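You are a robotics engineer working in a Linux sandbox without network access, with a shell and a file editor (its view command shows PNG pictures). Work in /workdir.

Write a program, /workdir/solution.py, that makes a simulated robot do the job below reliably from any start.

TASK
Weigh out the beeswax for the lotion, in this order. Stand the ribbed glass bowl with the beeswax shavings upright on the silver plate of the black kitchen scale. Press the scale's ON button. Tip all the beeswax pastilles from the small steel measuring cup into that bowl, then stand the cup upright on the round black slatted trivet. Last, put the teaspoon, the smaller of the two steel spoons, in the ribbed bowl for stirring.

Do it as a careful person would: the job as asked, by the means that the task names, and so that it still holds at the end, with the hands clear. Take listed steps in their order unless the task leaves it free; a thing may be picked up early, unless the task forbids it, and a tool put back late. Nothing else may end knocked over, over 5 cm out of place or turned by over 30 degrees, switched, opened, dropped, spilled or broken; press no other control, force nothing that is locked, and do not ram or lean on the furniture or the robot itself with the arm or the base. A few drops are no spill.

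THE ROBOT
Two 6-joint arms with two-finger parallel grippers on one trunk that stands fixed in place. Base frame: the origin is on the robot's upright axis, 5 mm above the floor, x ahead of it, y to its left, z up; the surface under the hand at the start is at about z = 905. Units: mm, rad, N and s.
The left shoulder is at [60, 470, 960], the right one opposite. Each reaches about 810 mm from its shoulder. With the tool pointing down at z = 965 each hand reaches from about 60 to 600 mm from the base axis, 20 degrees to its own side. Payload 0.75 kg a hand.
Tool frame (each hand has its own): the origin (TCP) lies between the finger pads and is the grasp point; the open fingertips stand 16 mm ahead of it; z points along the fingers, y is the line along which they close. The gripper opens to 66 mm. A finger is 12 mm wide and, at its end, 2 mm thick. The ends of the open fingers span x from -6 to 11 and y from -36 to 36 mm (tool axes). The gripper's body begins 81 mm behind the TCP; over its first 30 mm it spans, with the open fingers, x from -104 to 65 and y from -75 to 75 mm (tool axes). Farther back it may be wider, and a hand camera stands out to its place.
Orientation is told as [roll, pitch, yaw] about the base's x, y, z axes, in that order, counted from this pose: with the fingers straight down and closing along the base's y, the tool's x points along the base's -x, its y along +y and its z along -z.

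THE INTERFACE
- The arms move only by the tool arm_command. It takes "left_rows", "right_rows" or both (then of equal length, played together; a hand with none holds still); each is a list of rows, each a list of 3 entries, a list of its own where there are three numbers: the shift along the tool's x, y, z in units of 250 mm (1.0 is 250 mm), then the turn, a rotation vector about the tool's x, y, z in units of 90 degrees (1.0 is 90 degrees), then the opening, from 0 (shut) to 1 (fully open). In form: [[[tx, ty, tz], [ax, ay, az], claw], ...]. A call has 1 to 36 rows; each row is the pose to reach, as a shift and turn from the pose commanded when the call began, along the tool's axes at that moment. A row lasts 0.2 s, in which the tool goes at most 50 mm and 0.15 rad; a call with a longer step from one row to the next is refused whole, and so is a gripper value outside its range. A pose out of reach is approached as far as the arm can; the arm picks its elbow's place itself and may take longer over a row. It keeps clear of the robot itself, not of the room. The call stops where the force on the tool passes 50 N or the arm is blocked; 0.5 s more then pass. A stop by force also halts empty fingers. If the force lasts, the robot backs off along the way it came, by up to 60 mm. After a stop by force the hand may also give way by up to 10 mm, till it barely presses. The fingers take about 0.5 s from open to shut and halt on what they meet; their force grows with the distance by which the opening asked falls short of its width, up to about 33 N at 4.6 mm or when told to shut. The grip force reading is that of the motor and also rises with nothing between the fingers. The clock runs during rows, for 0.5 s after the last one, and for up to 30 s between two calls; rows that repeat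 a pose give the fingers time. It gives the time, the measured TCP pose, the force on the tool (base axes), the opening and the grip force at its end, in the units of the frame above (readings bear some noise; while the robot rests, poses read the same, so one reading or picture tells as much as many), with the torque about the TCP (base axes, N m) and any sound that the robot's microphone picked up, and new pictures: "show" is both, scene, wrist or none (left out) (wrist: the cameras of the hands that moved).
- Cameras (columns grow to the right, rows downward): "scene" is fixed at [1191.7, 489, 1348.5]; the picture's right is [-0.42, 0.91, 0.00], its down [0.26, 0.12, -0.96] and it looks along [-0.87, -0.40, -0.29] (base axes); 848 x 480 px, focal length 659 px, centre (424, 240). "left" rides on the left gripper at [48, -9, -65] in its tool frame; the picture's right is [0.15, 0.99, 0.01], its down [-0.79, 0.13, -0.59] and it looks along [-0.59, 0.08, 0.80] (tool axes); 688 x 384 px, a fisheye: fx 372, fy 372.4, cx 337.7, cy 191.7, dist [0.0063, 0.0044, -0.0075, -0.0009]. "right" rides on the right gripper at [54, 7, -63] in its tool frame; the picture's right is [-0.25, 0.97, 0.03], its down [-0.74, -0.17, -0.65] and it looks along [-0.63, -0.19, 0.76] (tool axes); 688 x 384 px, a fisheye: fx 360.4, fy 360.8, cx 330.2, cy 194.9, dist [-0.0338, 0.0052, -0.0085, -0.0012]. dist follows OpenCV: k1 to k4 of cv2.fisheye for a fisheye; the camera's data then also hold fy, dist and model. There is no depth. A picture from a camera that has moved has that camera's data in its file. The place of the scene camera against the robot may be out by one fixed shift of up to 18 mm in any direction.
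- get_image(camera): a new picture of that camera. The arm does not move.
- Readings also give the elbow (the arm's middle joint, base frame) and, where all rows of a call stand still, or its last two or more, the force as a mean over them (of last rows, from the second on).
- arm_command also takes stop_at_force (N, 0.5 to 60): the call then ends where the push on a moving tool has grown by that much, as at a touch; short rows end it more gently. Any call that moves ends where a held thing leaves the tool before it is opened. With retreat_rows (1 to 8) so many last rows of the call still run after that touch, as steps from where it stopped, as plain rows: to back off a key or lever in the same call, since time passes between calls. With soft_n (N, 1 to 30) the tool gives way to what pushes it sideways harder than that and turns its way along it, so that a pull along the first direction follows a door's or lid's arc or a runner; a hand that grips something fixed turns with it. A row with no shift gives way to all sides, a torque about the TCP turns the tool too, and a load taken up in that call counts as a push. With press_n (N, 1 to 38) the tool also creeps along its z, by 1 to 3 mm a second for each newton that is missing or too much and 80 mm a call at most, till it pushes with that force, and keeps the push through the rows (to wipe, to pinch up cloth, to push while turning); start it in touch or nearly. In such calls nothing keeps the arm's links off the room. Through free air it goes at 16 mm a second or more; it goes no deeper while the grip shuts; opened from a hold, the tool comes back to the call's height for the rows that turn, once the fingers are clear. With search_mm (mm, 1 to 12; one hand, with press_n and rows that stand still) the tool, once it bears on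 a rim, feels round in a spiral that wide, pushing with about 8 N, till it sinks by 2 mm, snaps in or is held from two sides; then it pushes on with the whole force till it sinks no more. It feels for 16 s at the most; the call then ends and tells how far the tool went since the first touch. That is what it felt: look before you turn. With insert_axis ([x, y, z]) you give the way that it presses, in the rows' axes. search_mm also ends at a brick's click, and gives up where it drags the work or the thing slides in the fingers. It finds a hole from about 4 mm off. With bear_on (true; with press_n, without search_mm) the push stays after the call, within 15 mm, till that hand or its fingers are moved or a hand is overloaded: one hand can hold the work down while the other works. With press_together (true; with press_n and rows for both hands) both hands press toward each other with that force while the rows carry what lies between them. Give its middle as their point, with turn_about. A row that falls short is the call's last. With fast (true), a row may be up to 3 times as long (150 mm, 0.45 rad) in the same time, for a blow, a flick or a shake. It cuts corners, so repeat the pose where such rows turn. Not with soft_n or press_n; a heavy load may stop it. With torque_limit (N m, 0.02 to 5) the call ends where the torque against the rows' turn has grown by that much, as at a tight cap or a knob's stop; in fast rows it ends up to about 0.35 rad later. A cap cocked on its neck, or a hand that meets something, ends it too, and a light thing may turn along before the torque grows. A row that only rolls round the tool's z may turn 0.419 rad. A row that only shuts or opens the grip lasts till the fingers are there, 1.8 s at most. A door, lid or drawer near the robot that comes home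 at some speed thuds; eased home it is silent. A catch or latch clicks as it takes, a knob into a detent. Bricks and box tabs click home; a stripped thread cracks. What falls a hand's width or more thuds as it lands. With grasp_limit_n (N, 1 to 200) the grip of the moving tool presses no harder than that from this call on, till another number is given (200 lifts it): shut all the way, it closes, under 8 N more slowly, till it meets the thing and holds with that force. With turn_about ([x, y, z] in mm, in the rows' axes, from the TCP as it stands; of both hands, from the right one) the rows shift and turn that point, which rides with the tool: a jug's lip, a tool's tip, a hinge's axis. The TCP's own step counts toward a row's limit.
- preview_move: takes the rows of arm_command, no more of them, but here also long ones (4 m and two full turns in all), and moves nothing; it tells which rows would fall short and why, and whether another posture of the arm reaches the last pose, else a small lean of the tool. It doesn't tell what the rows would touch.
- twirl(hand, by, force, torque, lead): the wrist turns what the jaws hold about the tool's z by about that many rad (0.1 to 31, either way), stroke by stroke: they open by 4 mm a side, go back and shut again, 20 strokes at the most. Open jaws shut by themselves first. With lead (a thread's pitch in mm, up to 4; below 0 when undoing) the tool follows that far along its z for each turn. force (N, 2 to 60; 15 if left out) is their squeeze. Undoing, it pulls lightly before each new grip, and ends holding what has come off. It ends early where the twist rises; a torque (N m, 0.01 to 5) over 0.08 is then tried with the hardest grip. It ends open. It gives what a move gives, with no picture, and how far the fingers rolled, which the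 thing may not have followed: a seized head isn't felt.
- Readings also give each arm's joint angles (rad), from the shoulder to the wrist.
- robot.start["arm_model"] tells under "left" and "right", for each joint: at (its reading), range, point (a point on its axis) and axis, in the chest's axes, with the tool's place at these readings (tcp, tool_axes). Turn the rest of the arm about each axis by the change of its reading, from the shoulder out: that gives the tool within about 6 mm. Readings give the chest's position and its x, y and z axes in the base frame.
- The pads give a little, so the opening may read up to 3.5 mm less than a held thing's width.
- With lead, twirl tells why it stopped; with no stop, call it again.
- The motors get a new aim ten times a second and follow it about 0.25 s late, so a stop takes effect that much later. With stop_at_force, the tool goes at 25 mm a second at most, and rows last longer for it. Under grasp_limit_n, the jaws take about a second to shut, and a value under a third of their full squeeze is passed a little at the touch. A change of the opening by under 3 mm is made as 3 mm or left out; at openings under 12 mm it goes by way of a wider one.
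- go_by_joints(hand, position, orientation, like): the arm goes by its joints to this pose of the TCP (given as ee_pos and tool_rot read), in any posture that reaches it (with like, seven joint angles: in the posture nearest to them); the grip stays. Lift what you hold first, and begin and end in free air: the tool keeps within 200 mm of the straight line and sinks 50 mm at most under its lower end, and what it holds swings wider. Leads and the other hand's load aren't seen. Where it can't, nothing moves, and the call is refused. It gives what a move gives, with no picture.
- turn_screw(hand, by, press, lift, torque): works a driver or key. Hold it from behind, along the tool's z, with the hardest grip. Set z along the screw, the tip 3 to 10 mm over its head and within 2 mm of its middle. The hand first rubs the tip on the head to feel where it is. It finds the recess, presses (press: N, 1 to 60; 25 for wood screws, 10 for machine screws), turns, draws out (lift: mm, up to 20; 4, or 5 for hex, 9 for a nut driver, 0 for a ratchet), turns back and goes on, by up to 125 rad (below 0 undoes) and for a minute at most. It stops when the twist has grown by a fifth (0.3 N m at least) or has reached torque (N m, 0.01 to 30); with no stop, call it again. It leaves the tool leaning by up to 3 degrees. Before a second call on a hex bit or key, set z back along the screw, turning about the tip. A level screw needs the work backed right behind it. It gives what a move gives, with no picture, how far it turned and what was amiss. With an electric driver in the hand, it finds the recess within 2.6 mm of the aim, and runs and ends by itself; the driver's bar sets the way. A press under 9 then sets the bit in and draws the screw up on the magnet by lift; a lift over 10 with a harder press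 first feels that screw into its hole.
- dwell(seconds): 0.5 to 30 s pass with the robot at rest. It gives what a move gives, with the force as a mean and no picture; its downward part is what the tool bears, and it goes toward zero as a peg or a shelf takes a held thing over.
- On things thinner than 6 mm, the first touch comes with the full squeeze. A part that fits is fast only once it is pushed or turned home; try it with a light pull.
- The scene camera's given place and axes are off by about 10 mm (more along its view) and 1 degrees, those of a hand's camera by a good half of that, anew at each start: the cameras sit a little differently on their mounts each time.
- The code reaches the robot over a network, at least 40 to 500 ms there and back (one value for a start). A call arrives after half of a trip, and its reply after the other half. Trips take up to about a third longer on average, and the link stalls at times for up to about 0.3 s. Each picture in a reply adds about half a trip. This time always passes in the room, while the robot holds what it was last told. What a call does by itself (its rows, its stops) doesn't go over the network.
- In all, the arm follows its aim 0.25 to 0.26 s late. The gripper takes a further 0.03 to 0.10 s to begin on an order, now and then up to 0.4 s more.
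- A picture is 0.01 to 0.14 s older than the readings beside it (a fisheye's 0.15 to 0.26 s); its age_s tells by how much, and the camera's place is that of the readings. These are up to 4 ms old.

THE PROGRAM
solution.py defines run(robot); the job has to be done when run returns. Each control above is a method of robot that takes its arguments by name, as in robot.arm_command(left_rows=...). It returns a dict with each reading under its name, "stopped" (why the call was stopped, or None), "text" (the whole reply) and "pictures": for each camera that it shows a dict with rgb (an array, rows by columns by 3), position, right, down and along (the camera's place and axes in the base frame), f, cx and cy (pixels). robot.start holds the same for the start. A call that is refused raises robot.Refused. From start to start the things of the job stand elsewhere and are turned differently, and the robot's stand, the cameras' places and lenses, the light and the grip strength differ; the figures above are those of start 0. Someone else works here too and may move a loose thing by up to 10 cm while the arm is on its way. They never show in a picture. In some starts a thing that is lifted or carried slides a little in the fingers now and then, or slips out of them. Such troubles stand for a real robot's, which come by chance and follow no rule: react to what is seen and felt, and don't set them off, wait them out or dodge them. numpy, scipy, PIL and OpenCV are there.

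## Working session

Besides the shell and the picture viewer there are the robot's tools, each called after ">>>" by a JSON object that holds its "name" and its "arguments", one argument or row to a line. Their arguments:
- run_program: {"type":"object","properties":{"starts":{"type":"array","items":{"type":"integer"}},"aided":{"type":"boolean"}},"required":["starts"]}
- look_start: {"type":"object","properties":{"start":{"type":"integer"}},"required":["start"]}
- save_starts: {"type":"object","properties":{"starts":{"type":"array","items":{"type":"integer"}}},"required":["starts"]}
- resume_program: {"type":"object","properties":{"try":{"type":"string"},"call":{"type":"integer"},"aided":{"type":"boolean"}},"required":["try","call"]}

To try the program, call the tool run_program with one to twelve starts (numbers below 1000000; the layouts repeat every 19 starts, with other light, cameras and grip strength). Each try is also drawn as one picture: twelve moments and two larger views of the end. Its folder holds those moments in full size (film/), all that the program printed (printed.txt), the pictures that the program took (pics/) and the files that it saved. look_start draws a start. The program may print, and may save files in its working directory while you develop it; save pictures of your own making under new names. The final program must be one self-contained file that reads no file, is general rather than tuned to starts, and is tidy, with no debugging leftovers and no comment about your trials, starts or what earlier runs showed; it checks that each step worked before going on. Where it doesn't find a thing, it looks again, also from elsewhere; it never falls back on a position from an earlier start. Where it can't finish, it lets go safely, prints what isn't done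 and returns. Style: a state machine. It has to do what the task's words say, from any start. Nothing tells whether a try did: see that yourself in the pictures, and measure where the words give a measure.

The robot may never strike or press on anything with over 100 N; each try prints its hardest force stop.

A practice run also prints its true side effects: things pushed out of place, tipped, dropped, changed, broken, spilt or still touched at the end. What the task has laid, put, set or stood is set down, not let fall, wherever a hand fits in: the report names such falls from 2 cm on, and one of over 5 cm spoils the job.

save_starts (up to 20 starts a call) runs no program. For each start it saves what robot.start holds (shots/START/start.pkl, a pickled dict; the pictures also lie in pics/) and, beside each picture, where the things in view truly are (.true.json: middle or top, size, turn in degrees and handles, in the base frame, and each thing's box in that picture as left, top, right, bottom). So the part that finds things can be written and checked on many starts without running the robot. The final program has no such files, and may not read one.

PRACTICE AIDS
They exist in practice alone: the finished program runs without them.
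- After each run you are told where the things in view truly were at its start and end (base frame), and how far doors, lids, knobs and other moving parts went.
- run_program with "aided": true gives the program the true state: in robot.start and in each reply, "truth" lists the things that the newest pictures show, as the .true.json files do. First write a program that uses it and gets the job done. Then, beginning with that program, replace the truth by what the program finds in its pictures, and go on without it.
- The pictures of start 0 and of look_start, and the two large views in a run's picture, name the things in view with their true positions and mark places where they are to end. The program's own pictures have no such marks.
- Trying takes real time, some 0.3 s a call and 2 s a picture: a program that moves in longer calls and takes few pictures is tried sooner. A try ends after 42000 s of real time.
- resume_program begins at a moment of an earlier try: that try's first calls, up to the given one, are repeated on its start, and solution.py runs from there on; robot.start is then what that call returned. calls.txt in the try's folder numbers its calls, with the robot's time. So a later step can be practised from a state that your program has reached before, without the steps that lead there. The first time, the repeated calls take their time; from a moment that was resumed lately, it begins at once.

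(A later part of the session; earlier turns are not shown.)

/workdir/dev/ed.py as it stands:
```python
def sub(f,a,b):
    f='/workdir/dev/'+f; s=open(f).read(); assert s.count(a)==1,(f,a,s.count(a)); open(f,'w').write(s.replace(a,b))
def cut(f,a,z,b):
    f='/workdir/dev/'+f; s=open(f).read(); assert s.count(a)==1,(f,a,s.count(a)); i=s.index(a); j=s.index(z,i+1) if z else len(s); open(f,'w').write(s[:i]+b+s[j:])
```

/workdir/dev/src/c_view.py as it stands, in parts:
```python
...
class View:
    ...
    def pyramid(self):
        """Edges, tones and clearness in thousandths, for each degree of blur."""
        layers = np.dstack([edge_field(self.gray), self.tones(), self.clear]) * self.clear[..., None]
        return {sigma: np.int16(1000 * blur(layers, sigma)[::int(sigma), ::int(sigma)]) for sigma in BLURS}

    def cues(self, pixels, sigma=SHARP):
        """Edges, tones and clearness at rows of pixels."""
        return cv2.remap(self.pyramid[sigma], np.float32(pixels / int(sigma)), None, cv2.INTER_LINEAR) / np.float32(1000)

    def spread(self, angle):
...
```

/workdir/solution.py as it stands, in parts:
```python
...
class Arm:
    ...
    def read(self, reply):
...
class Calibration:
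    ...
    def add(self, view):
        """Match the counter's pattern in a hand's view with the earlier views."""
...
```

```bash
cd /workdir && cat dev/src/g_plan.py dev/src/h_eyes.py
```

```text
# ------------------------------------------------------------------ planning
# A grip is the tool's pose in the frame of the thing that it holds. Planning
# rates many grips and goals at once and takes the cheapest.

NO_WAY = 1000.0  # cost of a pose that is out of reach or runs into something
NEW_GRIP = 3.0  # cost of setting a thing down to take it anew
HOVER = 45.0  # height over a grip from which the fingers come down
EASY_REACH = {"bowl": 650, "cup": 635, "teaspoon": 520}  # from the shoulder
# How far a thing may be drawn toward the shoulder, and aside, for each mm of lift.
DRAWS = ((0, 0), (0.2, 0), (0.5, 0), (1, 0), (0.3, 0.4), (0.3, -0.4))
LEEWAYS, LEANS = np.array([0, 12, 24, 36]), np.array([0, 8, 16, 24]) * DEG  # see pour_poses
CREEP = shift(TIP) @ turn("y", 16 * DEG) @ shift(-TIP)  # how a grip on the cup may give under its weight
POUR_TILT = 125 * DEG
SPOON_SLOPE = 27 * DEG
FIRM_SLANT, FAR_SLANT = 40 * DEG, 60 * DEG  # a cup creeps in fingers that slant more than the first


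def cheapest(options, what):
    """The best of rated options."""
    choices, costs = options
    if costs.min() >= NO_WAY:
        raise Retry(f"there is no way {what}")
    return choices[costs.argmin()]


def short_of(value, wanted, least):
    """No cost at the wanted value, 1 at the least one, too much below that."""
    return (np.maximum(wanted - value, 0) / (wanted - least)) ** 2 + NO_WAY * (value < least)


def strain(arm, tools, load=0.0):
    """Cost of tool poses for an arm: for a straight elbow, a load far out and joints near their limits."""
    q = arm.solve(tools)
    slack = np.minimum(q - arm.low, arm.high - q)
    moment = load * norm((place_of(tools) - arm.shoulder) * LEVEL)  # kg mm
    return (3 * short_of(slack[..., 2], 0.6, 0.08 + 0.6 * load) + 12 * short_of(-moment, -222, -252)
            + short_of(slack[..., [0, 1, 4, 5]].min(-1), 0.3, 0.06)
            + short_of(-np.abs(q[..., 3]), -1.3, -2.2) + 0.03 * q[..., 5] ** 2)


def clutter(room, points, margin=25):
    """Cost of sets of points for nearness to things of unknown kind."""
    return 10 * np.clip((margin - room.ground.clearance(points)) / 30, 0, 1) ** 2


def open_space(room, name, points):
    """Least distance to other things from sets of a thing's points, and from the way up from them."""
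    lifts = [room.clearance(points + height * Z, [name]) for height in (0, 50, 85)]
    return np.min([*lifts, room.ground.clearance(points)], 0)


def crowding(room, tools, gap, without=()):
    """Cost of tool poses for nearness to things and to the counter."""
    hand, body = carry(tools, hand_points(gap)), carry(tools, GRIPPER)
    free = room.clearance(hand, without)
    return (8 * short_of(free, 25, -20) + np.maximum(-free, 0) + clutter(room, hand, 8)
            + 16 * short_of(room.clearance(body, without), 18, -8) + clutter(room, body)
            + short_of(body[..., 2].min(-1) - room.counter, 85, 8))


def lifted(arm, poses, height, draw=0.2, aside=0.0):
    """Poses raised by a height and drawn in so far that the arm need not stretch."""
    inward = unit((arm.shoulder - place_of(poses)) * LEVEL)
    return shift(height * (Z + draw * inward + aside * np.cross(Z, inward))) @ poses


def rim_grips(vessel, most_slant):
    """Grips on a vessel's wall, the fingers slanting along it, and their costs."""
    azimuth, slant, side = grid(around(36), np.arange(0, most_slant + DEG, 5 * DEG), [1, -1])
    spread = np.tan(slant + 11.5 * DEG)
    depth = np.minimum(vessel.depth, vessel.chord / spread)[:, None]
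    chord = depth * spread[:, None]
    radius = vessel.wall - chord ** 2 / (20 * vessel.wall)
    grips = (turn("z", azimuth) @ shift(radius * X + vessel.height * Z) @ turn("y", vessel.lean)
             @ turn("z", side * np.pi / 2) @ shift(0.28 * chord * X - depth * Z)
             @ turn("y", np.pi - slant) @ shift(-TIP))
    costs = (slant / (40 * DEG)) ** 3
    if vessel is CUP:  # the outer finger has to miss the handle
        from_handle = np.abs(wrap(side * azimuth - 0.4 * slant)) - 0.4 * slant
        costs += short_of(from_handle, 65 * DEG, 42 * DEG) + 1.5 * (slant > FIRM_SLANT - DEG)
    return grips, costs


def spoon_grips():
    """Grips across the teaspoon's handle with the very fingertips, and their costs."""
    along, slant, sway, side = grid([-35, -20, -10, 0], np.arange(-10, 41, 10) * DEG,
                                    np.array([-20, -12, -6, 0, 6, 12, 20]) * DEG, [0, np.pi])
    tip = along[:, None] * X + (1.5 + 5 * np.abs(np.sin(slant)) + 10 * np.abs(sway))[:, None] * Z
    grips = shift(tip) @ turn("z", side) @ turn("x", sway) @ turn("y", np.pi - slant) @ shift(-TIP)
    return grips, (slant / (25 * DEG)) ** 2 + np.abs(sway / (7 * DEG)) ** 1.5 + (along / 20 + 0.5) ** 2


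def stand_cost(arm, room, name, poses, grips):
    """Cost of taking or leaving a thing at poses with grips."""
    tools = poses @ grips
    return (np.maximum(strain(arm, tools, MASS[name]), strain(arm, lifted(arm, tools, HOVER), MASS[name]))
            + crowding(room, tools, JAW[name], [name]))


def stand_options(arm, room, name, support, grip):
    """Poses of a vessel on a support, turned all ways, and their costs."""
    poses = room.poses[support] @ turn("z", around(36))
    spin = np.abs(wrap(bearing(poses[:, :3, 0]) - bearing(room.poses[name][:3, 0])))
    free = room.clearance(carry(poses, SHAPES[name]), [name, support])
    return poses, (stand_cost(arm, room, name, poses, grip) + 0.2 * spin + short_of(free, 25, -10)
                   + 0.3 * clutter(room, carry(poses, SHAPES[name])))


def rest_options(arm, room, name, goal, grip, first_grip):
    """Poses for setting down a thing that has turned in the fingers, righted more or less, and their costs."""
    turns = between(np.eye(4), first_grip @ inverse(grip), np.linspace(0, 1, 6))
    turns[:, :3, 3] = 0
    sink = carry(turns, SHAPES[name])[..., 2].min(1) - SHAPES[name][:, 2].min()
    poses = shift(-sink[:, None] * Z) @ goal @ turns
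    costs = stand_cost(arm, room, name, poses, grip) + (sink / 6) ** 2
    costs[-1] = min(costs[-1], NO_WAY / 2)
    return poses, costs


def pour_poses(arm, bowl, grip, way, tilt):
    """Poses of the cup as it tilts over the bowl.

    A way is the lip's bearing from the handle, the bearing toward which the cup tips,
    how far the lip moves up and toward the hand to give the hand room, and how far
    the cup leans toward the shoulder at first so that the arm need not stretch.
    """
    lip, direction, leeway, lean = np.moveaxis(way, -1, 0)
    fingers = (turn("z", direction) @ turn("y", POUR_TILT) @ turn("z", -lip) @ grip)[..., :3, 2]
    inward = bearing(arm.shoulder - place_of(bowl))
    upright, lean = np.maximum(np.cos(tilt), 0), lean * (1 - (tilt / POUR_TILT) ** 2)
    height = BOWL.height + 16 + (CUP.height + CUP.rim * lean) * upright + 0.5 * leeway
    spout = (place_of(bowl) + height[..., None] * Z + 60 * upright[..., None] ** 2 * heading(inward)
             - 16 * heading(direction) - leeway[..., None] * unit(fingers * LEVEL))
    return (shift(spout) @ turn("z", inward) @ turn("y", lean) @ turn("z", direction - inward) @ turn("y", tilt)
            @ shift([-CUP.rim, 0, -CUP.height]) @ turn("z", -lip))


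def pour_options(arm, room, grip, leans=LEANS, like=None):
    """Ways to pour with a grip, and their costs; those like a given way differ in their leeway alone."""
    fingertips = bearing(place_of(grip @ shift(TIP)))
    if like is None:
        ways = grid(wrap(fingertips + np.arange(84, 277, 16) * DEG), around(24), LEEWAYS, leans)
    else:
        ways = grid(like[0], like[1], np.arange(0, LEEWAYS[-1] + 5, 4), like[3])
    (lip, _, leeway, lean), ways = ways, np.transpose(ways)
    cups = pour_poses(arm, room.poses["bowl"], grip, ways[:, None], np.linspace(0, POUR_TILT, 8))
    swing = np.abs(np.diff(arm.solve(cups @ grip), axis=1)).max((1, 2))
    costs = (strain(arm, cups @ grip, MASS["cup"]).max(1) + short_of(-swing, -0.3, -0.8)
             + (leeway / 20) ** 2 + (lean / (12 * DEG)) ** 2
             + short_of(np.abs(lip), 90 * DEG, 55 * DEG)  # neither the handle nor the inner finger
             + 2 * short_of(np.abs(wrap(lip - fingertips)), 105 * DEG, 70 * DEG))  # may hold pastilles back
    good = costs < NO_WAY
    cup_free, body_free = (room.clearance(carry(cups[good], shape), ["cup"]).min(1)
                           for shape in (SHAPES["cup"], carry(grip, GRIPPER)))
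    costs[good] += (crowding(room, cups[good] @ grip, 6, ["cup"]).max(1)
                    + short_of(cup_free, 15, 8) + 4 * short_of(body_free, 26, 10))
    return ways, costs


def spoon_options(arm, room, grip):
    """Poses of the teaspoon leaning in the bowl, and their costs."""
    poses = (shift(place_of(room.poses["bowl"])) @ turn("z", around(36)) @ shift([-22, 0, 63])
             @ turn("y", SPOON_SLOPE))
    tools = poses @ grip
    free = room.clearance(carry(tools, GRIPPER), ["teaspoon"])
    return poses, (np.maximum(strain(arm, tools), strain(arm, lifted(arm, tools, 65)))
                   + 3 * short_of(free, 25, 5))


def onward_cost(arm, room, name, target, grip):
    """Cost of the best way to bring a thing to its target in this grip."""
    if target != "bowl":
        return stand_options(arm, room, name, target, grip)[1].min()
    if name == "cup":
        to_trivet = onward_cost(arm, room, name, "trivet", grip)
        firm = pour_options(arm, room, grip, LEANS[0])[1].min()
        crept = pour_options(arm, room, grip @ CREEP, LEANS[2])[1].min()
        return firm + 0.5 * np.clip(crept - firm - 2, 0, 8) + min(to_trivet, NEW_GRIP)
    return spoon_options(arm, room, grip)[1].min()


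def grips_for(name, most_slant):
    return spoon_grips() if name == "teaspoon" else rim_grips(VESSELS[name], most_slant)


def choose_grip(arms, room, name, target):
    """The arm and the grip with which to take a thing to its target, and the cost."""
    grips, liking = grips_for(name, FIRM_SLANT if target == "bowl" else FAR_SLANT)
    best = (None, None, NO_WAY)
    for arm in arms:
        costs = liking + stand_cost(arm, room, name, room.poses[name], grips)
        for index in np.argsort(costs)[:60]:
            if costs[index] >= best[2]:
                break
            total = costs[index] + onward_cost(arm, room, name, target, grips[index])
            if total < best[2]:
                best = (arm, grips[index], total)
    return best


def choose_relay(arms, room, name, target):
    """Arm, grip and goal for shifting a thing to where it is better to take, and the cost there."""
    grips, liking = grips_for(name, FAR_SLANT)
    start = room.poses[name]
    direction, distance, spin = grid(around(24), [30, 55, 80, 110, 150], np.arange(-60, 61, 30) * DEG)
    moves = distance[:, None] * heading(direction)
    spots = shift(moves + (room.counter - start[2, 3]) * Z) @ start @ turn("z", spin)
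    shapes = carry(spots, SHAPES[name])
    free, inland = open_space(room, name, shapes), room.ground.inland(shapes[:, SHAPES[name][:, 2] < 10])
    effort = distance / 80 + spin ** 2 + 2 * short_of(free, 40, 8) + 2 * short_of(inland, 70, 30)
    best = (None, None, None, NO_WAY)
    for taker in arms:
        rough = effort + np.maximum(norm(place_of(spots) - taker.shoulder) - EASY_REACH[name], 0) / 12
        for index in np.argsort(rough)[:10]:
            trial = replace(room, poses={**room.poses, name: spots[index]})
            later = effort[index] + choose_grip([taker], trial, name, target)[2]
            for arm in arms if later < best[3] else ():
                costs = liking + np.maximum(*[stand_cost(arm, room, name, pose, grips)
                                              for pose in (start, spots[index])])
                if costs.min() < NO_WAY and later + 0.3 * costs.min() < best[3]:
                    best = (arm, grips[costs.argmin()], spots[index], later + 0.3 * costs.min())
    return best


def inland_options(arm, room, name, grip):
    """Low ways of the tool that take a held thing away from the counter's edge, and their costs."""
    direction, distance, rise = (a[:, None, None] for a in grid(around(24), np.arange(0, 151, 15), [0, 15, 30, 45]))
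    t = np.r_[0, eased(9)][:, None]
    tools = shift(t * distance * heading(direction[..., 0]) + np.minimum(3 * t, 1) * rise * Z) @ arm.target
    shapes = carry(tools @ inverse(grip), SHAPES[name])
    crowded = crowding(room, tools, 6, [name]) + 8 * short_of(open_space(room, name, shapes), 22, -26)
    return tools, (3 * (crowded.max(1) - crowded[:, 0]) + 0.4 * strain(arm, tools[:, -1])
                   + (distance / 300 + rise / 30).ravel()
                   + 20 * short_of(room.ground.inland(shapes[:, -1]), 140, -100))


def carry_options(arm, room, name, grip, goal):
    """Level ways for a held thing from over its place to over its goal, and their costs."""
    ends = np.array([arm.target @ inverse(grip), goal])
    yaws, heights = bearing(ends[:, :3, 0]), ends[:, 2, 3]
    tilts = turn("z", -yaws) @ shift(-place_of(ends)) @ ends
    short = wrap(yaws[1] - yaws[0])
    shape = np.vstack([SHAPES[name], carry(grip, hand_points(6))])
    ways, costs = [], []
    spins = (short, short - np.copysign(2 * np.pi, short))
    for spin, rise, *draws in product(spins, range(0, 141, 10), DRAWS, DRAWS):
        first, last = (place_of(lifted(arm, end, heights.max() + rise - end[2, 3], *draw))
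                       for end, draw in zip(ends, draws))
        t = np.r_[0, eased(max(norm(last - first), 200 * abs(spin), 200 * norm(rotvec_between(*tilts))) / 18)]
        way = shift(first + t[:, None] * (last - first)) @ turn("z", yaws[0] + t * spin) @ between(*tilts, t)
        legs = np.array([between(end, top, np.arange(10) / 10) for end, top in zip(ends, way[[0, -1]])])
        poses = np.vstack([legs[0], way, legs[1, :0:-1]])
        swing = np.abs(np.diff(arm.solve(poses @ grip), axis=0)).max()
        strains = strain(arm, poses @ grip, MASS[name] / 2)
        cost = strains.max() - strains[0] + short_of(-swing, -0.3, -0.8) + rise / 8 + abs(spin) + np.abs(draws).sum()
        if cost < NO_WAY:
            at_end = np.maximum(28 - 0.4 * norm(place_of(poses[:, None] - ends) * LEVEL), 0) @ [1, 0.5]
            cost += 6 * short_of((room.clearance(carry(poses, shape), [name]) + at_end).min(), 30, 10)
            cost += 1.5 * clutter(room, carry(poses, shape), 25 - at_end).max()
            beside = room.clearance(carry(legs, shape), [name, *FLAT_THINGS])
            cost += 10 * short_of(beside.min(1) + np.maximum(22 - beside[:, 0], 0), 22, 0).sum()
        ways.append(way)
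        costs.append(cost)
    return ways, np.array(costs)


def press_options(arm, room):
    """Tool poses with the shut fingertips on the ON button, and their costs."""
    button = place_of(room.poses["scale"] @ shift(ON_BUTTON))
    azimuth, tilt, roll = grid(around(24), np.arange(15, 46, 5) * DEG, np.arange(-90, 91, 30) * DEG)
    tools = tool_pose(button, azimuth, tilt, roll) @ shift(-TIP - 3 * X)
    return tools, (np.maximum(strain(arm, tools), strain(arm, tools @ shift(-70 * Z)))
                   + crowding(room, shift(12 * Z) @ tools, 0, ["scale"]) + tilt ** 2 + 0.5 * roll ** 2)


def look_options(arm, room, point, distance, wish, like=None):
    """Tool poses that show a point between the open fingers, and their costs.

    The camera is to look along the wish, the tool to be turned like another pose.
    """
    eye = place_of(arm.bracket @ arm.mount)
    sight = unit(TIP - eye)
    swerve, tilt, roll, farther = grid(np.arange(-90, 91, 15) * DEG, np.arange(-35, 56, 5) * DEG,
                                       around(18), [0, 40])
    tools = (tool_pose(point, bearing(point - arm.shoulder) + swerve, tilt, roll)
             @ shift(-eye - (distance + farther[:, None]) * sight))
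    hand = carry(tools, hand_points(MAX_GAP))
    costs = 0.3 * strain(arm, tools) + short_of(room.clearance(hand), 50, 20) + farther / 40
    costs += clutter(room, hand) if room.ground else short_of(hand[..., 2].min(1) - room.counter, 140, 105)
    askew = norm(tools[:, :3, :3] @ sight - unit(wish)) ** 2
    if like is None:
        return tools, costs + 8 * askew + 0.15 * arm.solve(tools)[:, 5] ** 2
    return tools, costs + 4 * askew + 2 * ((arm.solve(tools) - arm.solve(like))[:, 3:] ** 2).sum(1)


# ---------------------------------------------------------------------- eyes

# A hand's poses as it sweeps over the counter: bearing toward the other arm (degrees),
# reach and height from the shoulder, tilt and roll (degrees).
SWEEP = ((-25, 240, 170, -18, 0), (-20, 330, 260, 8, 0), (-5, 390, 215, 8, 10), (25, 390, 215, 8, -25),
         (38, 470, 175, 20, 0), (52, 430, 200, 10, -20), (60, 260, 250, 15, 10), (30, 240, 170, -18, 10))
# The point of each thing at which the camera aims.
FOCUS = {"bowl": 70 * Z, "cup": 45 * Z + 20 * X, "teaspoon": 5 * Z, "scale": 0.6 * DISPLAY, "trivet": 0 * Z}
# Looks at a thing, tried in turn: how much farther off, and how much more from one side.
VIEWPOINTS = ((0, 0 * Y), (60, 0.3 * Y), (0, 0.2 * X), (60, -0.3 * Y), (0, 0 * Y))
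SURE = 0.42  # the likeness at which a thing counts as seen
# How far a thing shifts and turns about the fingertips when it is held.
PLAY = {"bowl": [1.5, 1.5, 2, 0.06, 0.06, 0.015],
        "cup": [2, 2, 2, 0.12, 0.12, 0.09],
        "teaspoon": [3, 1, 1, 0, 0.05, 0.02]}
SPOON_AT_REST = shift([-22.8, 0, 48.9]) @ turn("y", 43 * DEG)  # in the bowl, but for its bearing


class Eyes:
    """Moves the empty hands about and keeps the room up to date with their cameras."""

    def __init__(self, robot, arms, room):
        self.robot, self.arms, self.room = robot, arms, room
        self.busy = None  # the one arm that is not parked
        self.overviews = {}  # for each thing, the scene camera's view when it was last watched
        self.doubts = Counter()  # for each thing, how often a second look has not borne out the first

    def park(self):
        if self.busy:
            self.busy.travel(tool_pose(self.busy.shoulder + [240, 0, 230], 0, 0), self.room.counter + 180)
            self.busy = None

    def move(self, arm, pose):
        if self.busy is not arm:
            self.park()
        self.busy = arm
        arm.travel(pose, self.room.counter + 170)

    def snap(self, arm, opening=None):
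        arm.play([], opening, hold=1 if opening in (None, arm.opening) else 4)
        return View(self.robot.get_image(camera=arm.side)["pictures"][arm.side], arm)

    def overview(self):
        return View(self.robot.get_image(camera="scene")["pictures"]["scene"])

    def look(self, point, arm=None, distance=235, wish=-Z):
        """A view of a point, by the given or the busy arm unless the other one sees it much better."""
        options = {one: look_options(one, self.room, point, distance, wish) for one in self.arms}
        arm = min(options, key=lambda one: options[one][1].min() - 8 * (one is arm) - 0.5 * (one is self.busy))
        self.move(arm, cheapest(options[arm], "to look"))
        return self.snap(arm, MAX_GAP)

    def sweep(self, arm):
        views, inward = [], -np.sign(arm.shoulder[1]) * DEG
        for azimuth, reach, height, tilt, roll in SWEEP:
            place = arm.shoulder + reach * heading(azimuth * inward) + height * Z
            self.move(arm, tool_pose(place, azimuth * inward, tilt * DEG, -roll * inward))
            views.append(self.snap(arm, MAX_GAP))
        return views

    def survey(self):
        """Calibrate the arms, find the things of the job and map the rest."""
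        room, calibration, views = self.room, Calibration(self.arms), []
        for arm in self.arms:
            views += self.sweep(arm)
            calibration.find_fingers(views[-len(SWEEP):])
        room.counter = calibration.update(views)
        close = {name: self.discover(name, views) for name in LEVELS}
        room.counter = calibration.update(close.values())
        for name, view in close.items():
            self.spot(name, view)
        views += close.values()
        bowls = find(views, "plain bowl", WORK_MIDDLE + room.counter * Z, WORK_REACH, 8)
        room.others = [("plain bowl", pose) for pose, score in bowls
                       if score > 0.3 and room.clearance(carry(pose, np.zeros((1, 3)))) > 0]
        room.ground = Ground(views, room)

    def discover(self, name, views):
        """Search views of the whole counter for a thing and look closely at what may be it; gives that view."""
        first_time = not self.room.ground
        kind = "full cup" if name == "cup" and first_time else name
        guesses = self.standing(views, kind, LEVELS[name], WORK_MIDDLE, WORK_REACH, count=8)
        guesses.sort(key=lambda guess: -guess[1])
        sightings = []
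        for guess, promise in guesses[:5]:
            if sightings and promise < 0.8 * guesses[0][1]:
                break
            if all(norm(place_of(guess - pose)) > 60 for _, pose, _ in sightings):
                with suppress(Retry):
                    view = self.look(place_of(guess @ shift(FOCUS[name])))
                    found = self.standing([view], kind, LEVELS[name], place_of(guess), 150)
                    sightings += [(score, pose, view) for pose, score in found if score > SURE - 0.06 * first_time]
        if not sightings:
            raise Retry(f"the {name} is nowhere to be seen")
        _, self.room.poses[name], view = max(sightings, key=lambda sighting: sighting[0])
        return view

    def standing(self, views, kind, levels, middle, reach, **options):
        """Poses and likenesses of a thing that stands at any of these levels."""
        return [one for level in levels
                for one in find(views, kind, middle * LEVEL + (self.room.counter + level) * Z, reach, **options)]

    def spot(self, name, view):
        """Find a thing near its last place; gives how far it is from there, infinity if it isn't seen."""
        def credit(pose):
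            if norm(place_of(pose - last)) > 16:
                return -0.05
            return 0.09 + 0.04 * (abs(wrap(bearing(pose[:3, 0]) - yaw)) < 12 * DEG)

        last = self.room.poses[name]
        yaw = bearing(last[:3, 0])
        found = [(score + credit(pose), pose)
                 for pose, score in self.standing([view], name, LEVELS[name], place_of(last), 200, last_yaw=yaw)]
        score, pose = max(found, key=lambda one: one[0], default=(0, None))
        if score < SURE:
            return np.inf
        if name in ROUND_THINGS:
            pose = shift(place_of(pose)) @ turn("z", yaw)
        self.room.poses[name] = pose
        return norm(place_of(pose - last))

    def sight(self, name, slant=0.5):
        """The direction in which to look at a thing: down, but at the scale from its display's side."""
        return (name == "scale") * slant * self.room.poses[name][:3, 0] - Z

    def locate(self, name, arm=None, distance=235, wish=None, focus=None):
        """Look at a thing where it was last seen, then from elsewhere, then all over; gives the view."""
        wish = self.sight(name) if wish is None else wish
        focus = shift(FOCUS[name] if focus is None else focus)
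        for farther, aside in VIEWPOINTS:
            view = self.look(place_of(self.room.poses[name] @ focus), arm, distance + farther, wish + aside)
            if self.spot(name, view) < 40:
                return view
        self.discover(name, [view for one in self.arms for view in self.sweep(one)])
        raise Retry(f"the {name} has turned up elsewhere")

    def locate_pair(self, name, support):
        """Locate a vessel and its support in one view."""
        view = self.locate(name, None, 260, self.sight(support, 0.25), 25 * Z)
        if self.spot(support, view) > 40:
            self.locate(support, view.arm)

    def confirm(self, name, arm, grip):
        """Look at a thing from close to the grip on it, and make sure that it hasn't been moved."""
        last = self.room.poses[name]
        focus = place_of(last @ shift(FOCUS[name]))
        farther, aside = VIEWPOINTS[self.doubts[name] % len(VIEWPOINTS)]
        options = look_options(arm, self.room, focus, 180 + farther, self.sight(name) + aside, last @ grip)
        self.move(arm, cheapest(options, "to look"))
        if (self.spot(name, self.snap(arm, MAX_GAP)) > 25
                or norm(rotvec_between(last, self.room.poses[name])) > 12 * DEG):
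            self.doubts[name] += 1
            raise Retry(f"the {name} is not where it was")

    def is_under(self, name, arm):
        """Whether a thing still shows in its place, right under the fingers."""
        view, pose = self.snap(arm), self.room.poses[name]
        return refine([view], close_look(name, pose, view), pose, np.array([2, 2, 2, 0, 0, 0.02]))[1] > 0.3

    def watch(self, name, arm=None):
        """Locate a thing, and keep a picture to tell later whether it has been moved."""
        self.locate(name, arm)
        self.overviews[name] = self.overview()

    def has_moved(self, name):
        """Whether the scene camera shows a watched thing elsewhere now."""
        look, now = LOOKS[name], [self.overview()]
        before = refine([self.overviews[name]], look, self.room.poses[name], np.array([14, 14, 14, 0, 0, 0.03]))[0]
        there = likeness(now, look, before[None])[0]
        return any(score > max(SURE, 1.4 * there) and norm(place_of(pose - before)) > 20
                   for pose, score in find(now, name, place_of(before), 220))

    def grip_on(self, name, arm, guesses):
        """The grip in which a held thing shows, or else the first guess."""
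        view, best = self.snap(arm), (SURE, guesses[0])
        for grip in guesses:
            pose = view.tool @ inverse(grip)
            pose, score = refine([view], close_look(name, pose, view), pose, np.array(PLAY[name]),
                                 place_of(grip @ shift(TIP)))
            if score > best[0]:
                best = (score, inverse(pose) @ view.tool)
        return best[1]

    def scale_is_on(self):
        """Whether dark strokes cross the display."""
        view = self.locate("scale", distance=210)
        points = DISPLAY + np.transpose(grid(np.arange(-4, 5), np.arange(-18, 18, 0.5), [0]))
        profile = sample(view.gray, view.pixels(carry(self.room.poses["scale"], points))).reshape(9, -1).mean(0)
        return (gaussian_filter1d(profile, 10) - profile).max() > 0.22

    def cup_is_empty(self):
        view = self.locate("cup")
        points = np.transpose(grid(np.arange(-30, 31), np.arange(-30, 31), [CUP.height]))
        points = carry(self.room.poses["cup"], points[norm(points * LEVEL) < 31])
        return (view.cues(view.pixels(points[None]))[..., YELLOW] > 0.6).sum() < 12

    def spoon_is_in_bowl(self):
        for _, aside in VIEWPOINTS:
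            views = [self.locate("bowl", wish=aside / 2 - Z)]
            azimuth, off_middle = grid(around(180), [-4, 0, 4])
            poses = self.room.poses["bowl"] @ turn("z", azimuth) @ shift(off_middle[:, None] * Y) @ SPOON_AT_REST
            start = poses[likeness(views, HANDLE_LOOK, poses, 2).argmax()]
            if refine(views, HANDLE_LOOK, start, np.array([2, 2, 2, 0, 0.03, 0.05]))[1] > 0.3:
                return True
        return False
```

```bash
cd /workdir && cat dev/src/i_job.py dev/spy.py dev/wrap.py dev/sm.sh
```

```text
# ------------------------------------------------------------------- the job

class State(Enum):
    SURVEY = auto()
    TAKE_BOWL = auto()
    STAND_BOWL = auto()
    CHECK_BOWL = auto()
    SWITCH_ON = auto()
    TAKE_CUP = auto()
    POUR = auto()
    TAKE_EMPTY_CUP = auto()
    STAND_CUP = auto()
    CHECK_CUP = auto()
    TAKE_TEASPOON = auto()
    LAY_TEASPOON = auto()
    CHECK_TEASPOON = auto()
    REVIEW = auto()
    DONE = auto()


# The parts of the task in their order, by the states with which they begin.
PARTS = {State.TAKE_BOWL: "standing the ribbed bowl on the scale",
         State.SWITCH_ON: "switching the scale on",
         State.TAKE_CUP: "tipping all the pastilles into the bowl",
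         State.TAKE_EMPTY_CUP: "standing the cup on the trivet",
         State.TAKE_TEASPOON: "putting the teaspoon in the bowl"}
# The states that begin with a thing in the hand, and where to go on if it is lost.
AFTER_LOSS = {State.STAND_BOWL: State.CHECK_BOWL, State.POUR: State.TAKE_CUP,
              State.STAND_CUP: State.CHECK_CUP, State.LAY_TEASPOON: State.CHECK_TEASPOON}
MOST_VISITS = 6  # to any one state
ON_PLATE, ON_TRIVET = 18.0, 35.0  # how far off their middles the bowl and the cup may stand
HELD_GAP = (0.6, 14.0)  # openings that tell of a wall or a handle between the shut fingers


@dataclass
class Hold:
    arm: Arm
    name: str
    grip: np.ndarray  # as last seen
    first_grip: np.ndarray  # as planned
    origin: np.ndarray  # the pose from which the thing was taken


class Job:
    """The state machine: each state is a method that returns the next state."""

    def __init__(self, robot):
        self.troubles = (Retry, robot.Refused)
        self.arms = [Arm(robot, side) for side in SIDES]
        self.room = Room()
        self.eyes = Eyes(robot, self.arms, self.room)
        self.hold = None
        self.has_pressed = False
        self.misses = Counter()  # for each thing; after a miss, the fingers reach a little lower
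        self.done = dict.fromkeys(PARTS, False)

    def run(self):
        state, visits = State.SURVEY, Counter()
        while state is not State.DONE and visits[state] < MOST_VISITS:
            visits[state] += 1
            try:
                state = getattr(self, state.name.lower())()
            except self.troubles as trouble:
                print(f"{state.name}: {trouble}")
                state = self.recover(state)
        self.withdraw()
        undone = [words for part, words in PARTS.items() if not self.done[part]] or ["the last check"]
        print("The job is done." if state is State.DONE else "Not done: " + "; ".join(undone))

    def next_part(self, otherwise=State.REVIEW):
        return next((part for part in PARTS if not self.done[part]), otherwise)

    def recover(self, state):
        """Repeat the state, unless a thing has left the fingers or an earlier part has come undone."""
        if self.hold and self.hold.arm.gap < HELD_GAP[0]:
            with suppress(*self.troubles):
                self.let_go()
        if self.hold:
            return state
        return self.next_part() if state in PARTS else AFTER_LOSS.get(state, state)

    def withdraw(self):
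        """Put back what is still held, and take both hands clear."""
        for step in (self.put_back, self.swing_back, self.set_down_here, self.eyes.park):
            with suppress(*self.troubles):
                step()

    # States

    def survey(self):
        self.eyes.survey()
        return State.TAKE_BOWL

    def take_bowl(self):
        self.take("bowl", "scale")
        return State.STAND_BOWL

    def stand_bowl(self):
        return State.CHECK_BOWL if self.stand_on("scale") else State.TAKE_BOWL

    def check_bowl(self):
        self.done[State.TAKE_BOWL] = self.stands_on("bowl", "scale", 0.7 * ON_PLATE)
        return self.next_part()

    def switch_on(self):
        self.done[State.SWITCH_ON] = self.eyes.scale_is_on() and self.has_pressed
        if self.done[State.SWITCH_ON]:
            return self.next_part()
        arm = min(self.arms, key=lambda one: press_options(one, self.room)[1].min())
        press = cheapest(press_options(arm, self.room), "to the ON button")
        press = self.approach(arm, "scale", inverse(self.room.poses["scale"]) @ press, 0)
        arm.line(shift(12 * Z) @ press, step=10)
        arm.settle()
        self.has_pressed = True
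        for depth in np.arange(-6, 17, 2):
            arm.line(shift(-depth * Z) @ press, step=3)
            if "click" in arm.heard or arm.lag > 9:
                break
        arm.line(shift(-1.5 * Z) @ arm.target, step=3)
        arm.line(shift(14 * Z) @ press, step=7)
        arm.line(arm.target @ shift(-50 * Z))
        return State.SWITCH_ON

    def take_cup(self):
        self.put_back()
        self.eyes.watch("trivet")
        self.take("cup", "bowl")
        return State.POUR

    def pour(self):
        arm, grip = self.hold.arm, self.hold.grip
        ways, costs = pour_options(arm, self.room, grip)
        if costs.min() >= NO_WAY:
            return State.TAKE_CUP
        way = ways[costs.argmin()]
        self.convey(pour_poses(arm, self.room.poses["bowl"], grip, way, np.zeros(())))
        if self.eyes.has_moved("bowl"):
            return State.TAKE_CUP
        grip = self.hold.grip
        way = cheapest(pour_options(arm, self.room, grip, like=way), "to pour")
        tilts = np.r_[0:80 * DEG:5 * DEG, 80 * DEG:POUR_TILT:2 * DEG]
        shakes = POUR_TILT - np.array([0, 0, 0, 0, 5, 0, 5, 0, 5, 0, 0, 0, 0]) * DEG
        cups = pour_poses(arm, self.room.poses["bowl"], grip, way, np.r_[tilts, shakes, POUR_TILT:0:24j])
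        arm.follow(cups @ grip)
        self.done[State.TAKE_CUP] = True
        if onward_cost(arm, self.room, "cup", "trivet", self.hold.first_grip) < NO_WAY:
            return State.STAND_CUP
        return State.TAKE_EMPTY_CUP

    def take_empty_cup(self):
        self.take("cup", "trivet")
        return State.STAND_CUP

    def stand_cup(self):
        return State.CHECK_CUP if self.stand_on("trivet") else State.TAKE_EMPTY_CUP

    def check_cup(self):
        self.done[State.TAKE_EMPTY_CUP] = self.stands_on("cup", "trivet", 0.7 * ON_TRIVET)
        self.done[State.TAKE_CUP] = self.eyes.cup_is_empty()
        return self.next_part()

    def take_teaspoon(self):
        self.take("teaspoon", "bowl")
        return State.LAY_TEASPOON

    def lay_teaspoon(self):
        arm = self.hold.arm
        goal = cheapest(spoon_options(arm, self.room, self.hold.grip), "into the bowl")
        arm.follow(cheapest(inland_options(arm, self.room, "teaspoon", self.hold.grip), "off the counter's edge"))
        arm.travel(lifted(arm, goal, 65) @ self.hold.grip, self.room.counter + 190)
        self.check_hold()
        if self.eyes.has_moved("bowl"):
            return State.TAKE_TEASPOON
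        self.set_down(goal, margin=14)
        return State.CHECK_TEASPOON

    def check_teaspoon(self):
        self.done[State.TAKE_TEASPOON] = self.eyes.spoon_is_in_bowl()
        return self.next_part()

    def review(self):
        self.done[State.TAKE_BOWL] = self.stands_on("bowl", "scale", ON_PLATE)
        self.done[State.SWITCH_ON] = self.eyes.scale_is_on()
        self.done[State.TAKE_EMPTY_CUP] = self.stands_on("cup", "trivet", ON_TRIVET)
        return self.next_part(otherwise=State.DONE)

    # Handling

    def take(self, name, target):
        """Pick a thing up, after shifting it to a better place if need be."""
        self.put_back()
        for shifts_left in (2, 1, 0):
            self.eyes.locate(name, choose_grip(self.arms, self.room, name, target)[0])
            arm, grip, cost = choose_grip(self.arms, self.room, name, target)
            if cost < 6 or not shifts_left:
                break
            mover, hold, spot, cost_there = choose_relay(self.arms, self.room, name, target)
            if cost_there + 1.5 > cost:
                break
            self.grasp(mover, name, hold)
            self.set_down(self.bring_over(spot))
        if arm is None:
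            raise Retry(f"there is no way to take the {name}")
        self.eyes.watch(target, arm)
        if target == "bowl" and self.offset("bowl", "scale") > ON_PLATE:
            self.done[State.TAKE_BOWL] = self.stands_on("bowl", "scale", ON_PLATE)
            raise Retry("the bowl has shifted")
        self.grasp(arm, name, grip)

    def approach(self, arm, name, grip, opening):
        """Look at a thing once more and go to just short of a grip; gives the tool's pose in that grip."""
        self.eyes.confirm(name, arm, grip)
        tool = self.room.poses[name] @ grip
        arm.set_opening(opening)
        arm.travel(lifted(arm, tool @ shift(-60 * Z), 12), self.room.counter + 140)
        arm.come_to_rest()
        return tool

    def grasp(self, arm, name, grip):
        for _ in range(2):
            tool = self.approach(arm, name, grip, JAW[name])
            arm.line(lifted(arm, tool, 36))
            arm.come_to_rest()
            if self.eyes.is_under(name, arm):
                break
        arm.line(shift(-1.5 * min(self.misses[name], 3) * Z) @ tool, step=7)
        blocked = arm.lag > 7
        if not blocked:
            arm.settle(rounds=2)
            arm.set_opening(12)
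            arm.set_opening(0)
        if blocked or not HELD_GAP[0] < arm.gap < HELD_GAP[1]:
            arm.set_opening(JAW[name])
            arm.line(lifted(arm, tool, HOVER), step=10)
            self.misses[name] += 1
            raise Retry(f"the fingers missed the {name}")
        self.hold = Hold(arm, name, grip, grip, self.room.poses[name])
        arm.load = MASS[name]
        arm.line(lifted(arm, tool, 22), step=6)
        self.check_hold()

    def check_hold(self):
        """See how the thing now sits in the fingers."""
        hold = self.hold
        if hold.arm.gap < HELD_GAP[0]:
            raise Retry(f"the {hold.name} has left the fingers")
        hold.grip = self.eyes.grip_on(hold.name, hold.arm, (hold.grip, hold.first_grip))
        self.room.poses[hold.name] = hold.arm.pose @ inverse(hold.grip)

    def convey(self, goal):
        arm, grip = self.hold.arm, self.hold.grip
        poses = cheapest(carry_options(arm, self.room, self.hold.name, grip, goal), f"to carry the {self.hold.name}")
        arm.line(poses[0], step=14, grip=grip)
        arm.anchor()
        arm.come_to_rest()
        arm.follow(poses @ grip)
        arm.line(goal, step=14, grip=grip)
        self.check_hold()

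    def bring_over(self, goal):
        """Carry the held thing to just over a goal; gives the pose in which to set it down there."""
        def resting():
            options = rest_options(hold.arm, self.room, hold.name, goal, hold.grip, hold.first_grip)
            return cheapest(options, f"to set the {hold.name} down")

        hold = self.hold
        self.convey(shift(14 * Z) @ resting())
        return resting()

    def set_down(self, goal, margin=6):
        """Lower the held thing by touch, within a margin of the goal's height, and let go."""
        arm, grip = self.hold.arm, self.hold.grip
        arm.line(shift((margin + 2) * Z) @ goal, step=8, grip=grip)
        arm.settle()
        for height in np.arange(margin - 2, -margin - 5, -3):
            arm.line(shift(height * Z) @ goal, step=4, grip=grip)
            if arm.lag > 3:
                break
        self.let_go()

    def let_go(self):
        hold, self.hold = self.hold, None
        arm = hold.arm
        self.room.poses[hold.name] = arm.pose @ inverse(hold.grip)
        arm.load = 0.0
        arm.line(arm.target, opening=arm.gap + 7)
        arm.set_opening(0.8 * JAW[hold.name])
        arm.line(lifted(arm, arm.target, HOVER), step=9)

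    def put_back(self):
        if self.hold:
            self.set_down(self.bring_over(self.hold.origin))

    def swing_back(self):
        """Put a thing back where there is no level way for it."""
        if self.hold:
            hold = self.hold
            hold.arm.travel(lifted(hold.arm, hold.origin, 25) @ hold.first_grip, self.room.counter + 170)
            self.set_down(hold.origin @ hold.first_grip @ inverse(hold.grip), margin=14)

    def set_down_here(self):
        if self.hold:
            here = self.hold.arm.target @ inverse(self.hold.grip)
            half = (here[2, 3] - self.room.counter) / 2
            self.set_down(shift(-half * Z) @ here, margin=half)

    def stand_on(self, support):
        """Stand the held vessel on a support, unless that has been moved; gives whether it did."""
        hold = self.hold
        self.check_hold()
        options = stand_options(hold.arm, self.room, hold.name, support, hold.first_grip)
        goal = self.bring_over(cheapest(options, f"onto the {support}"))
        if self.eyes.has_moved(support):
            return False
        self.set_down(goal)
        return True

    def offset(self, name, support):
        return norm(place_of(self.room.poses[name] - self.room.poses[support]))

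    def stands_on(self, name, support, tolerance):
        self.eyes.locate_pair(name, support)
        offset = self.offset(name, support)
        if offset > tolerance:
            print(f"The {name} stands {offset:.0f} mm off the middle of the {support}.")
        return offset <= tolerance


def run(robot):
    Job(robot).run()


# ---- development logging
def _p(pose): return '(%d %d %d|%d t%d)' % (*place_of(pose), bearing(pose[:3, 0]) / DEG, np.arccos(min(pose[2, 2], 1)) / DEG)
def _spy(cls, name, after):
    f = getattr(cls, name)
    def g(s, *a, **k):
        r = f(s, *a, **k); t = after(s, r, *a)
        if t: print(len(REC.log) - 1, t)
        return r
    setattr(cls, name, g)
_spy(Eyes, 'standing', lambda s, r, views, kind, *a: f'  see {kind} {views[0].arm.side[0]}{len(views)} ' + ' '.join('%.2f%s' % (c, _p(p)) for p, c in sorted(r, key=lambda o: -o[1])[:3]))
_spy(Eyes, 'grip_on', lambda s, r, name, arm, g: f'  held {name} gap {arm.gap} {_p(arm.pose @ inverse(r))} turned {(rotvec_between(inverse(g[1]), inverse(r)) / DEG).round()} ' + ('KEPT' if r is g[0] else ''))
for _n in ('has_moved', 'scale_is_on', 'cup_is_empty', 'spoon_is_in_bowl'): _spy(Eyes, _n, lambda s, r, *a, n=_n: f'  {n} {a} {r}')
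_spy(Eyes, 'locate_pair', lambda s, r, a, b: f'  offset {place_of(s.room.poses[a] - s.room.poses[b]).round()}')
_spy(Calibration, 'update', lambda s, r, v: f'  counter {r:.1f} misfit {np.median(np.abs(s.misfit(s.values))):.2f} cross {sum(m[0].arm is not m[1].arm for m in s.matches)}/{len(s.matches)}')
def _map(s, r):
    g = s.room.ground
    _pickle.dump(dict(counter=s.room.counter, poses=s.room.poses, others=s.room.others, inside=g.to_edge > 15, distance=g.to_things, corner=g.plan.corner, cal=[(a.offset, a.flex, a.mount) for a in s.arms], calls=len(REC.log)), open('room.pkl', 'wb'))
    return '  others ' + ' '.join(_p(p) for _, p in s.room.others)
_spy(Eyes, 'survey', _map)
for _s in State:
    if _s is not State.DONE: _spy(Job, _s.name.lower(), lambda s, r, n=_s.name: f'{n} -> {r.name} t={REC.log[-1][2].get("time_s")} cpu={_time.process_time():.0f}')
_grasp = Job.grasp
def _g(s, arm, name, grip):
    t = s.room.poses[name] @ grip
    print(len(REC.log) - 1, f'  grasp {name} {arm.side} slant {np.arccos(min(1, -t[2, 2])) / DEG:.0f} cost {stand_cost(arm, s.room, name, s.room.poses[name], grip):.1f} clutter {s.room.ground.clearance(carry(t, GRIPPER)):.0f}'); _grasp(s, arm, name, grip)
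Job.grasp = _g
_refine = refine
def refine(*a):
    global _last
    _last = _refine(*a); return _last
_spy(Eyes, 'is_under', lambda s, r, n, a: f'  is_under {n} {r} {_last[1]:.2f} {place_of(_last[0] - s.room.poses[n]).round()}')
_spy(Eyes, 'spoon_is_in_bowl', lambda s, r: f'  spoon score {_last[1]:.2f}')
_init = Job.__init__
def _i(s, robot):
    global JOB
    JOB = s; _init(s, robot)
Job.__init__ = _i
_play = Arm.play
def _pl(arm, path, *a, **k):
    if len(path) > 1 and JOB.room.ground:
        q = np.vstack([arm.joints, path]); q = np.linspace(q[:-1], q[1:], 3, axis=1).reshape(-1, 6); tools = arm.forward(q)
        stack = [f.name for f in _tb.extract_stack()]; h = JOB.hold; out = []
        if not {'set_down', 'let_go'} & set(stack) and not ('grasp' in stack and 'approach' not in stack):
            for what, pts in (('hand', hand_points(arm.gap)), *([('held', carry(inverse(h.grip), SHAPES[h.name]))] if h else [])):
                w = carry(tools, pts)
                for n, p in [*JOB.room.poses.items(), *JOB.room.others]:
                    if h and n == h.name or n == 'scale' and 'switch_on' in stack and 'travel' not in stack: continue
                    d = Room(0, {n: p}).clearance(w)
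                    if d.min() < 14 and d.min() < min(d[0], d[-1]) - 3: out.append(f'{what}-{n} {d.min():.0f} ({d[0]:.0f},{d[-1]:.0f})')
                d = JOB.room.ground.clearance(w)
                if d.min() < 0 and d.min() < min(d[0], d[-1]) - 5: out.append(f'{what}-clutter {d.min():.0f} ({d[0]:.0f},{d[-1]:.0f})')
            if out: print(len(REC.log), '  NEAR', '/'.join([n for n in stack if n not in ('g', '_g', '_pl')][-3:]), *out)
    _play(arm, path, *a, **k)
Arm.play = _pl
_let = Job.let_go
def _l(s):
    h = s.hold; print(len(REC.log), '  release', h.name, 'seen', _p(h.arm.pose @ inverse(h.grip)), 'first', _p(h.arm.pose @ inverse(h.first_grip))); _let(s)
Job.let_go = _l
_pp = pour_options
def pour_options(arm, room, grip, leans=LEANS, like=None):
    w, c = _pp(arm, room, grip, leans, like)
    if like is not None: print(len(REC.log), '  pourway tip %d lee %d (was %d) lean %d c%.1f' % (wrap(like[0] - bearing(place_of(grip @ shift(TIP)))) / DEG, w[c.argmin()][2], like[2], like[3] / DEG + .5, c.min()))
    return w, c


# ---- development wrapper
import sys as _sys, pickle as _pickle, traceback as _tb, time as _time
np.set_printoptions(precision=2, suppress=True, linewidth=220)
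TRUTH = {}
class _Rec:
    def __init__(s, robot):
        s._r = robot; s.start = robot.start; s.Refused = robot.Refused; s.log = [('start', {}, robot.start)]; s._t(robot.start)
        for c in ('scene', 'left', 'right'):
            if c not in s.start['pictures']:
                r = robot.get_image(camera=c); s.start['pictures'].update(r['pictures']); s._t(r)
    def _t(s, r):
        for t in r.get('truth') or []:
            n = t['name'] + ('_top' if 'top' in t else ''); o = TRUTH.get(n); TRUTH[n] = t
            if o and 'centre' in t and 'centre' in o and norm(np.subtract(o['centre'], t['centre'])) > 4 and not any(w in n for w in ('beeswax', 'pastille', 'shaving')): print('   MOVED', len(s.log) - 1, n, o['centre'], t['centre'])
    def __getattr__(s, n):
        f = getattr(s._r, n)
        def g(**k):
            try: r = f(**k)
            except s.Refused as e:
                s.log.append((n, k, {'refused': str(e)})); print('   REFUSED', n, e); raise
            s.log.append((n, k, r)); s._t(r)
            if r.get('stopped'): print('   STOPPED call', len(s.log) - 1, r['stopped'])
            for l in r.get('text', '').splitlines():
                if 'sound' in l or 'heard' in l: print('   call', len(s.log) - 1, l)
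            return r
        return g
_run = run
def run(robot):
    out = _sys.stdout; _sys.stdout = open('log.txt', 'w', buffering=1); rec = _Rec(robot); globals()['REC'] = rec
    try: _run(rec)
    except Exception: _tb.print_exc(file=_sys.stdout)
    finally:
        print('cpu', round(_time.process_time()))
        _pickle.dump(rec.log, open('log.pkl', 'wb')); _sys.stdout.close(); _sys.stdout = out
        print(''.join(l[:150] for l in open('log.txt').readlines()[-2:]))
for d in /workdir/runs/$1*; do echo "== $(basename $d) $(grep -o 'counter.*' $d/log.txt | tail -1)"; grep -E '^[A-Z_]+:|NEAR|STOPPED|REFUSED|Error|heard: [^c]|Not done|stands|True$' $d/log.txt | grep -v '() True' | cut -c1-130; grep -E 'pourway|grasp|is_under|offset|spoon score' $d/log.txt | sed -E 's/^[0-9]+ +//; s/is_under [a-z]+ (True|False)/u/; s/ slant /\//; s/ cost / c/; s/ clutter / k/; s/grasp //; s/offset //; s/\. / /g; s/\.\]/]/; s/ +/ /g; s/\[ /[/' | tr '\n' ';'; echo; done
```

```bash
cd /workdir && python - <<'E'
import sys; sys.path.insert(0,'dev')
from ed import sub
sub('src/c_view.py','''        return cv2.remap(self.pyramid[sigma], np.float32(pixels / int(sigma)), None, cv2.INTER_LINEAR) / np.float32(1000)
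''','''        cells = np.float32(pixels / int(sigma))
        return cv2.remap(self.pyramid[sigma], cells, None, cv2.INTER_LINEAR) / np.float32(1000)
''')
E
cp -r dev/src dev/src_bak3
cat > dev/final.sh <<'E'
cd /workdir; python - <<'P'
import glob
s=''.join(open(f).read() for f in sorted(glob.glob('dev/src/*.py'))).rstrip()+'\n'
open('solution.py','w').write(s)
P
python -m py_compile solution.py
E
sh dev/final.sh; python - <<'E'
import ast,re,collections
s=open('/workdir/solution.py').read(); t=ast.parse(s)
words=collections.Counter(re.findall(r'[A-Za-z_]\w*',re.sub(r'#.*','',s)))
defs=set()
for n in ast.walk(t):
    if isinstance(n,(ast.FunctionDef,ast.ClassDef)): defs.add(n.name)
    if isinstance(n,ast.Name) and isinstance(n.ctx,ast.Store): defs.add(n.id)
    if isinstance(n,ast.Attribute) and isinstance(n.ctx,ast.Store): defs.add(n.attr)
    if isinstance(n,ast.alias): defs.add(n.asname or n.name)
print([d for d in defs if words[d]<2])
# unused locals / args
for f in ast.walk(t):
    if isinstance(f,ast.FunctionDef):
        st={n.id for n in ast.walk(f) if isinstance(n,ast.Name) and isinstance(n.ctx,ast.Store)}|{a.arg for a in f.args.args}
        ld={n.id for n in ast.walk(f) if isinstance(n,ast.Name) and isinstance(n.ctx,ast.Load)}
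        u=st-ld-{'_','self'}
        if u: print(f.name,u)
la={n.attr for n in ast.walk(t) if isinstance(n,ast.Attribute) and isinstance(n.ctx,ast.Load)}
print({n.attr for n in ast.walk(t) if isinstance(n,ast.Attribute) and isinstance(n.ctx,ast.Store)}-la)
print(len(s.splitlines()), max(map(len,s.splitlines())), 'open(' in s, re.findall(r'.*print\(.*',s))
E
```

```text
['take_cup', 'lay_teaspoon', 'stand_cup', 'check_teaspoon', 'switch_on', 'stand_bowl', 'check_bowl', 'review', 'take_teaspoon', 'take_empty_cup', 'take_bowl', 'check_cup']
set()
1783 117 False ['                print(f"{state.name}: {trouble}")', '        print("The job is done." if state is State.DONE else "Not done: " + "; ".join(undone))', '            print(f"The {name} stands {offset:.0f} mm off the middle of the {support}.")']
```

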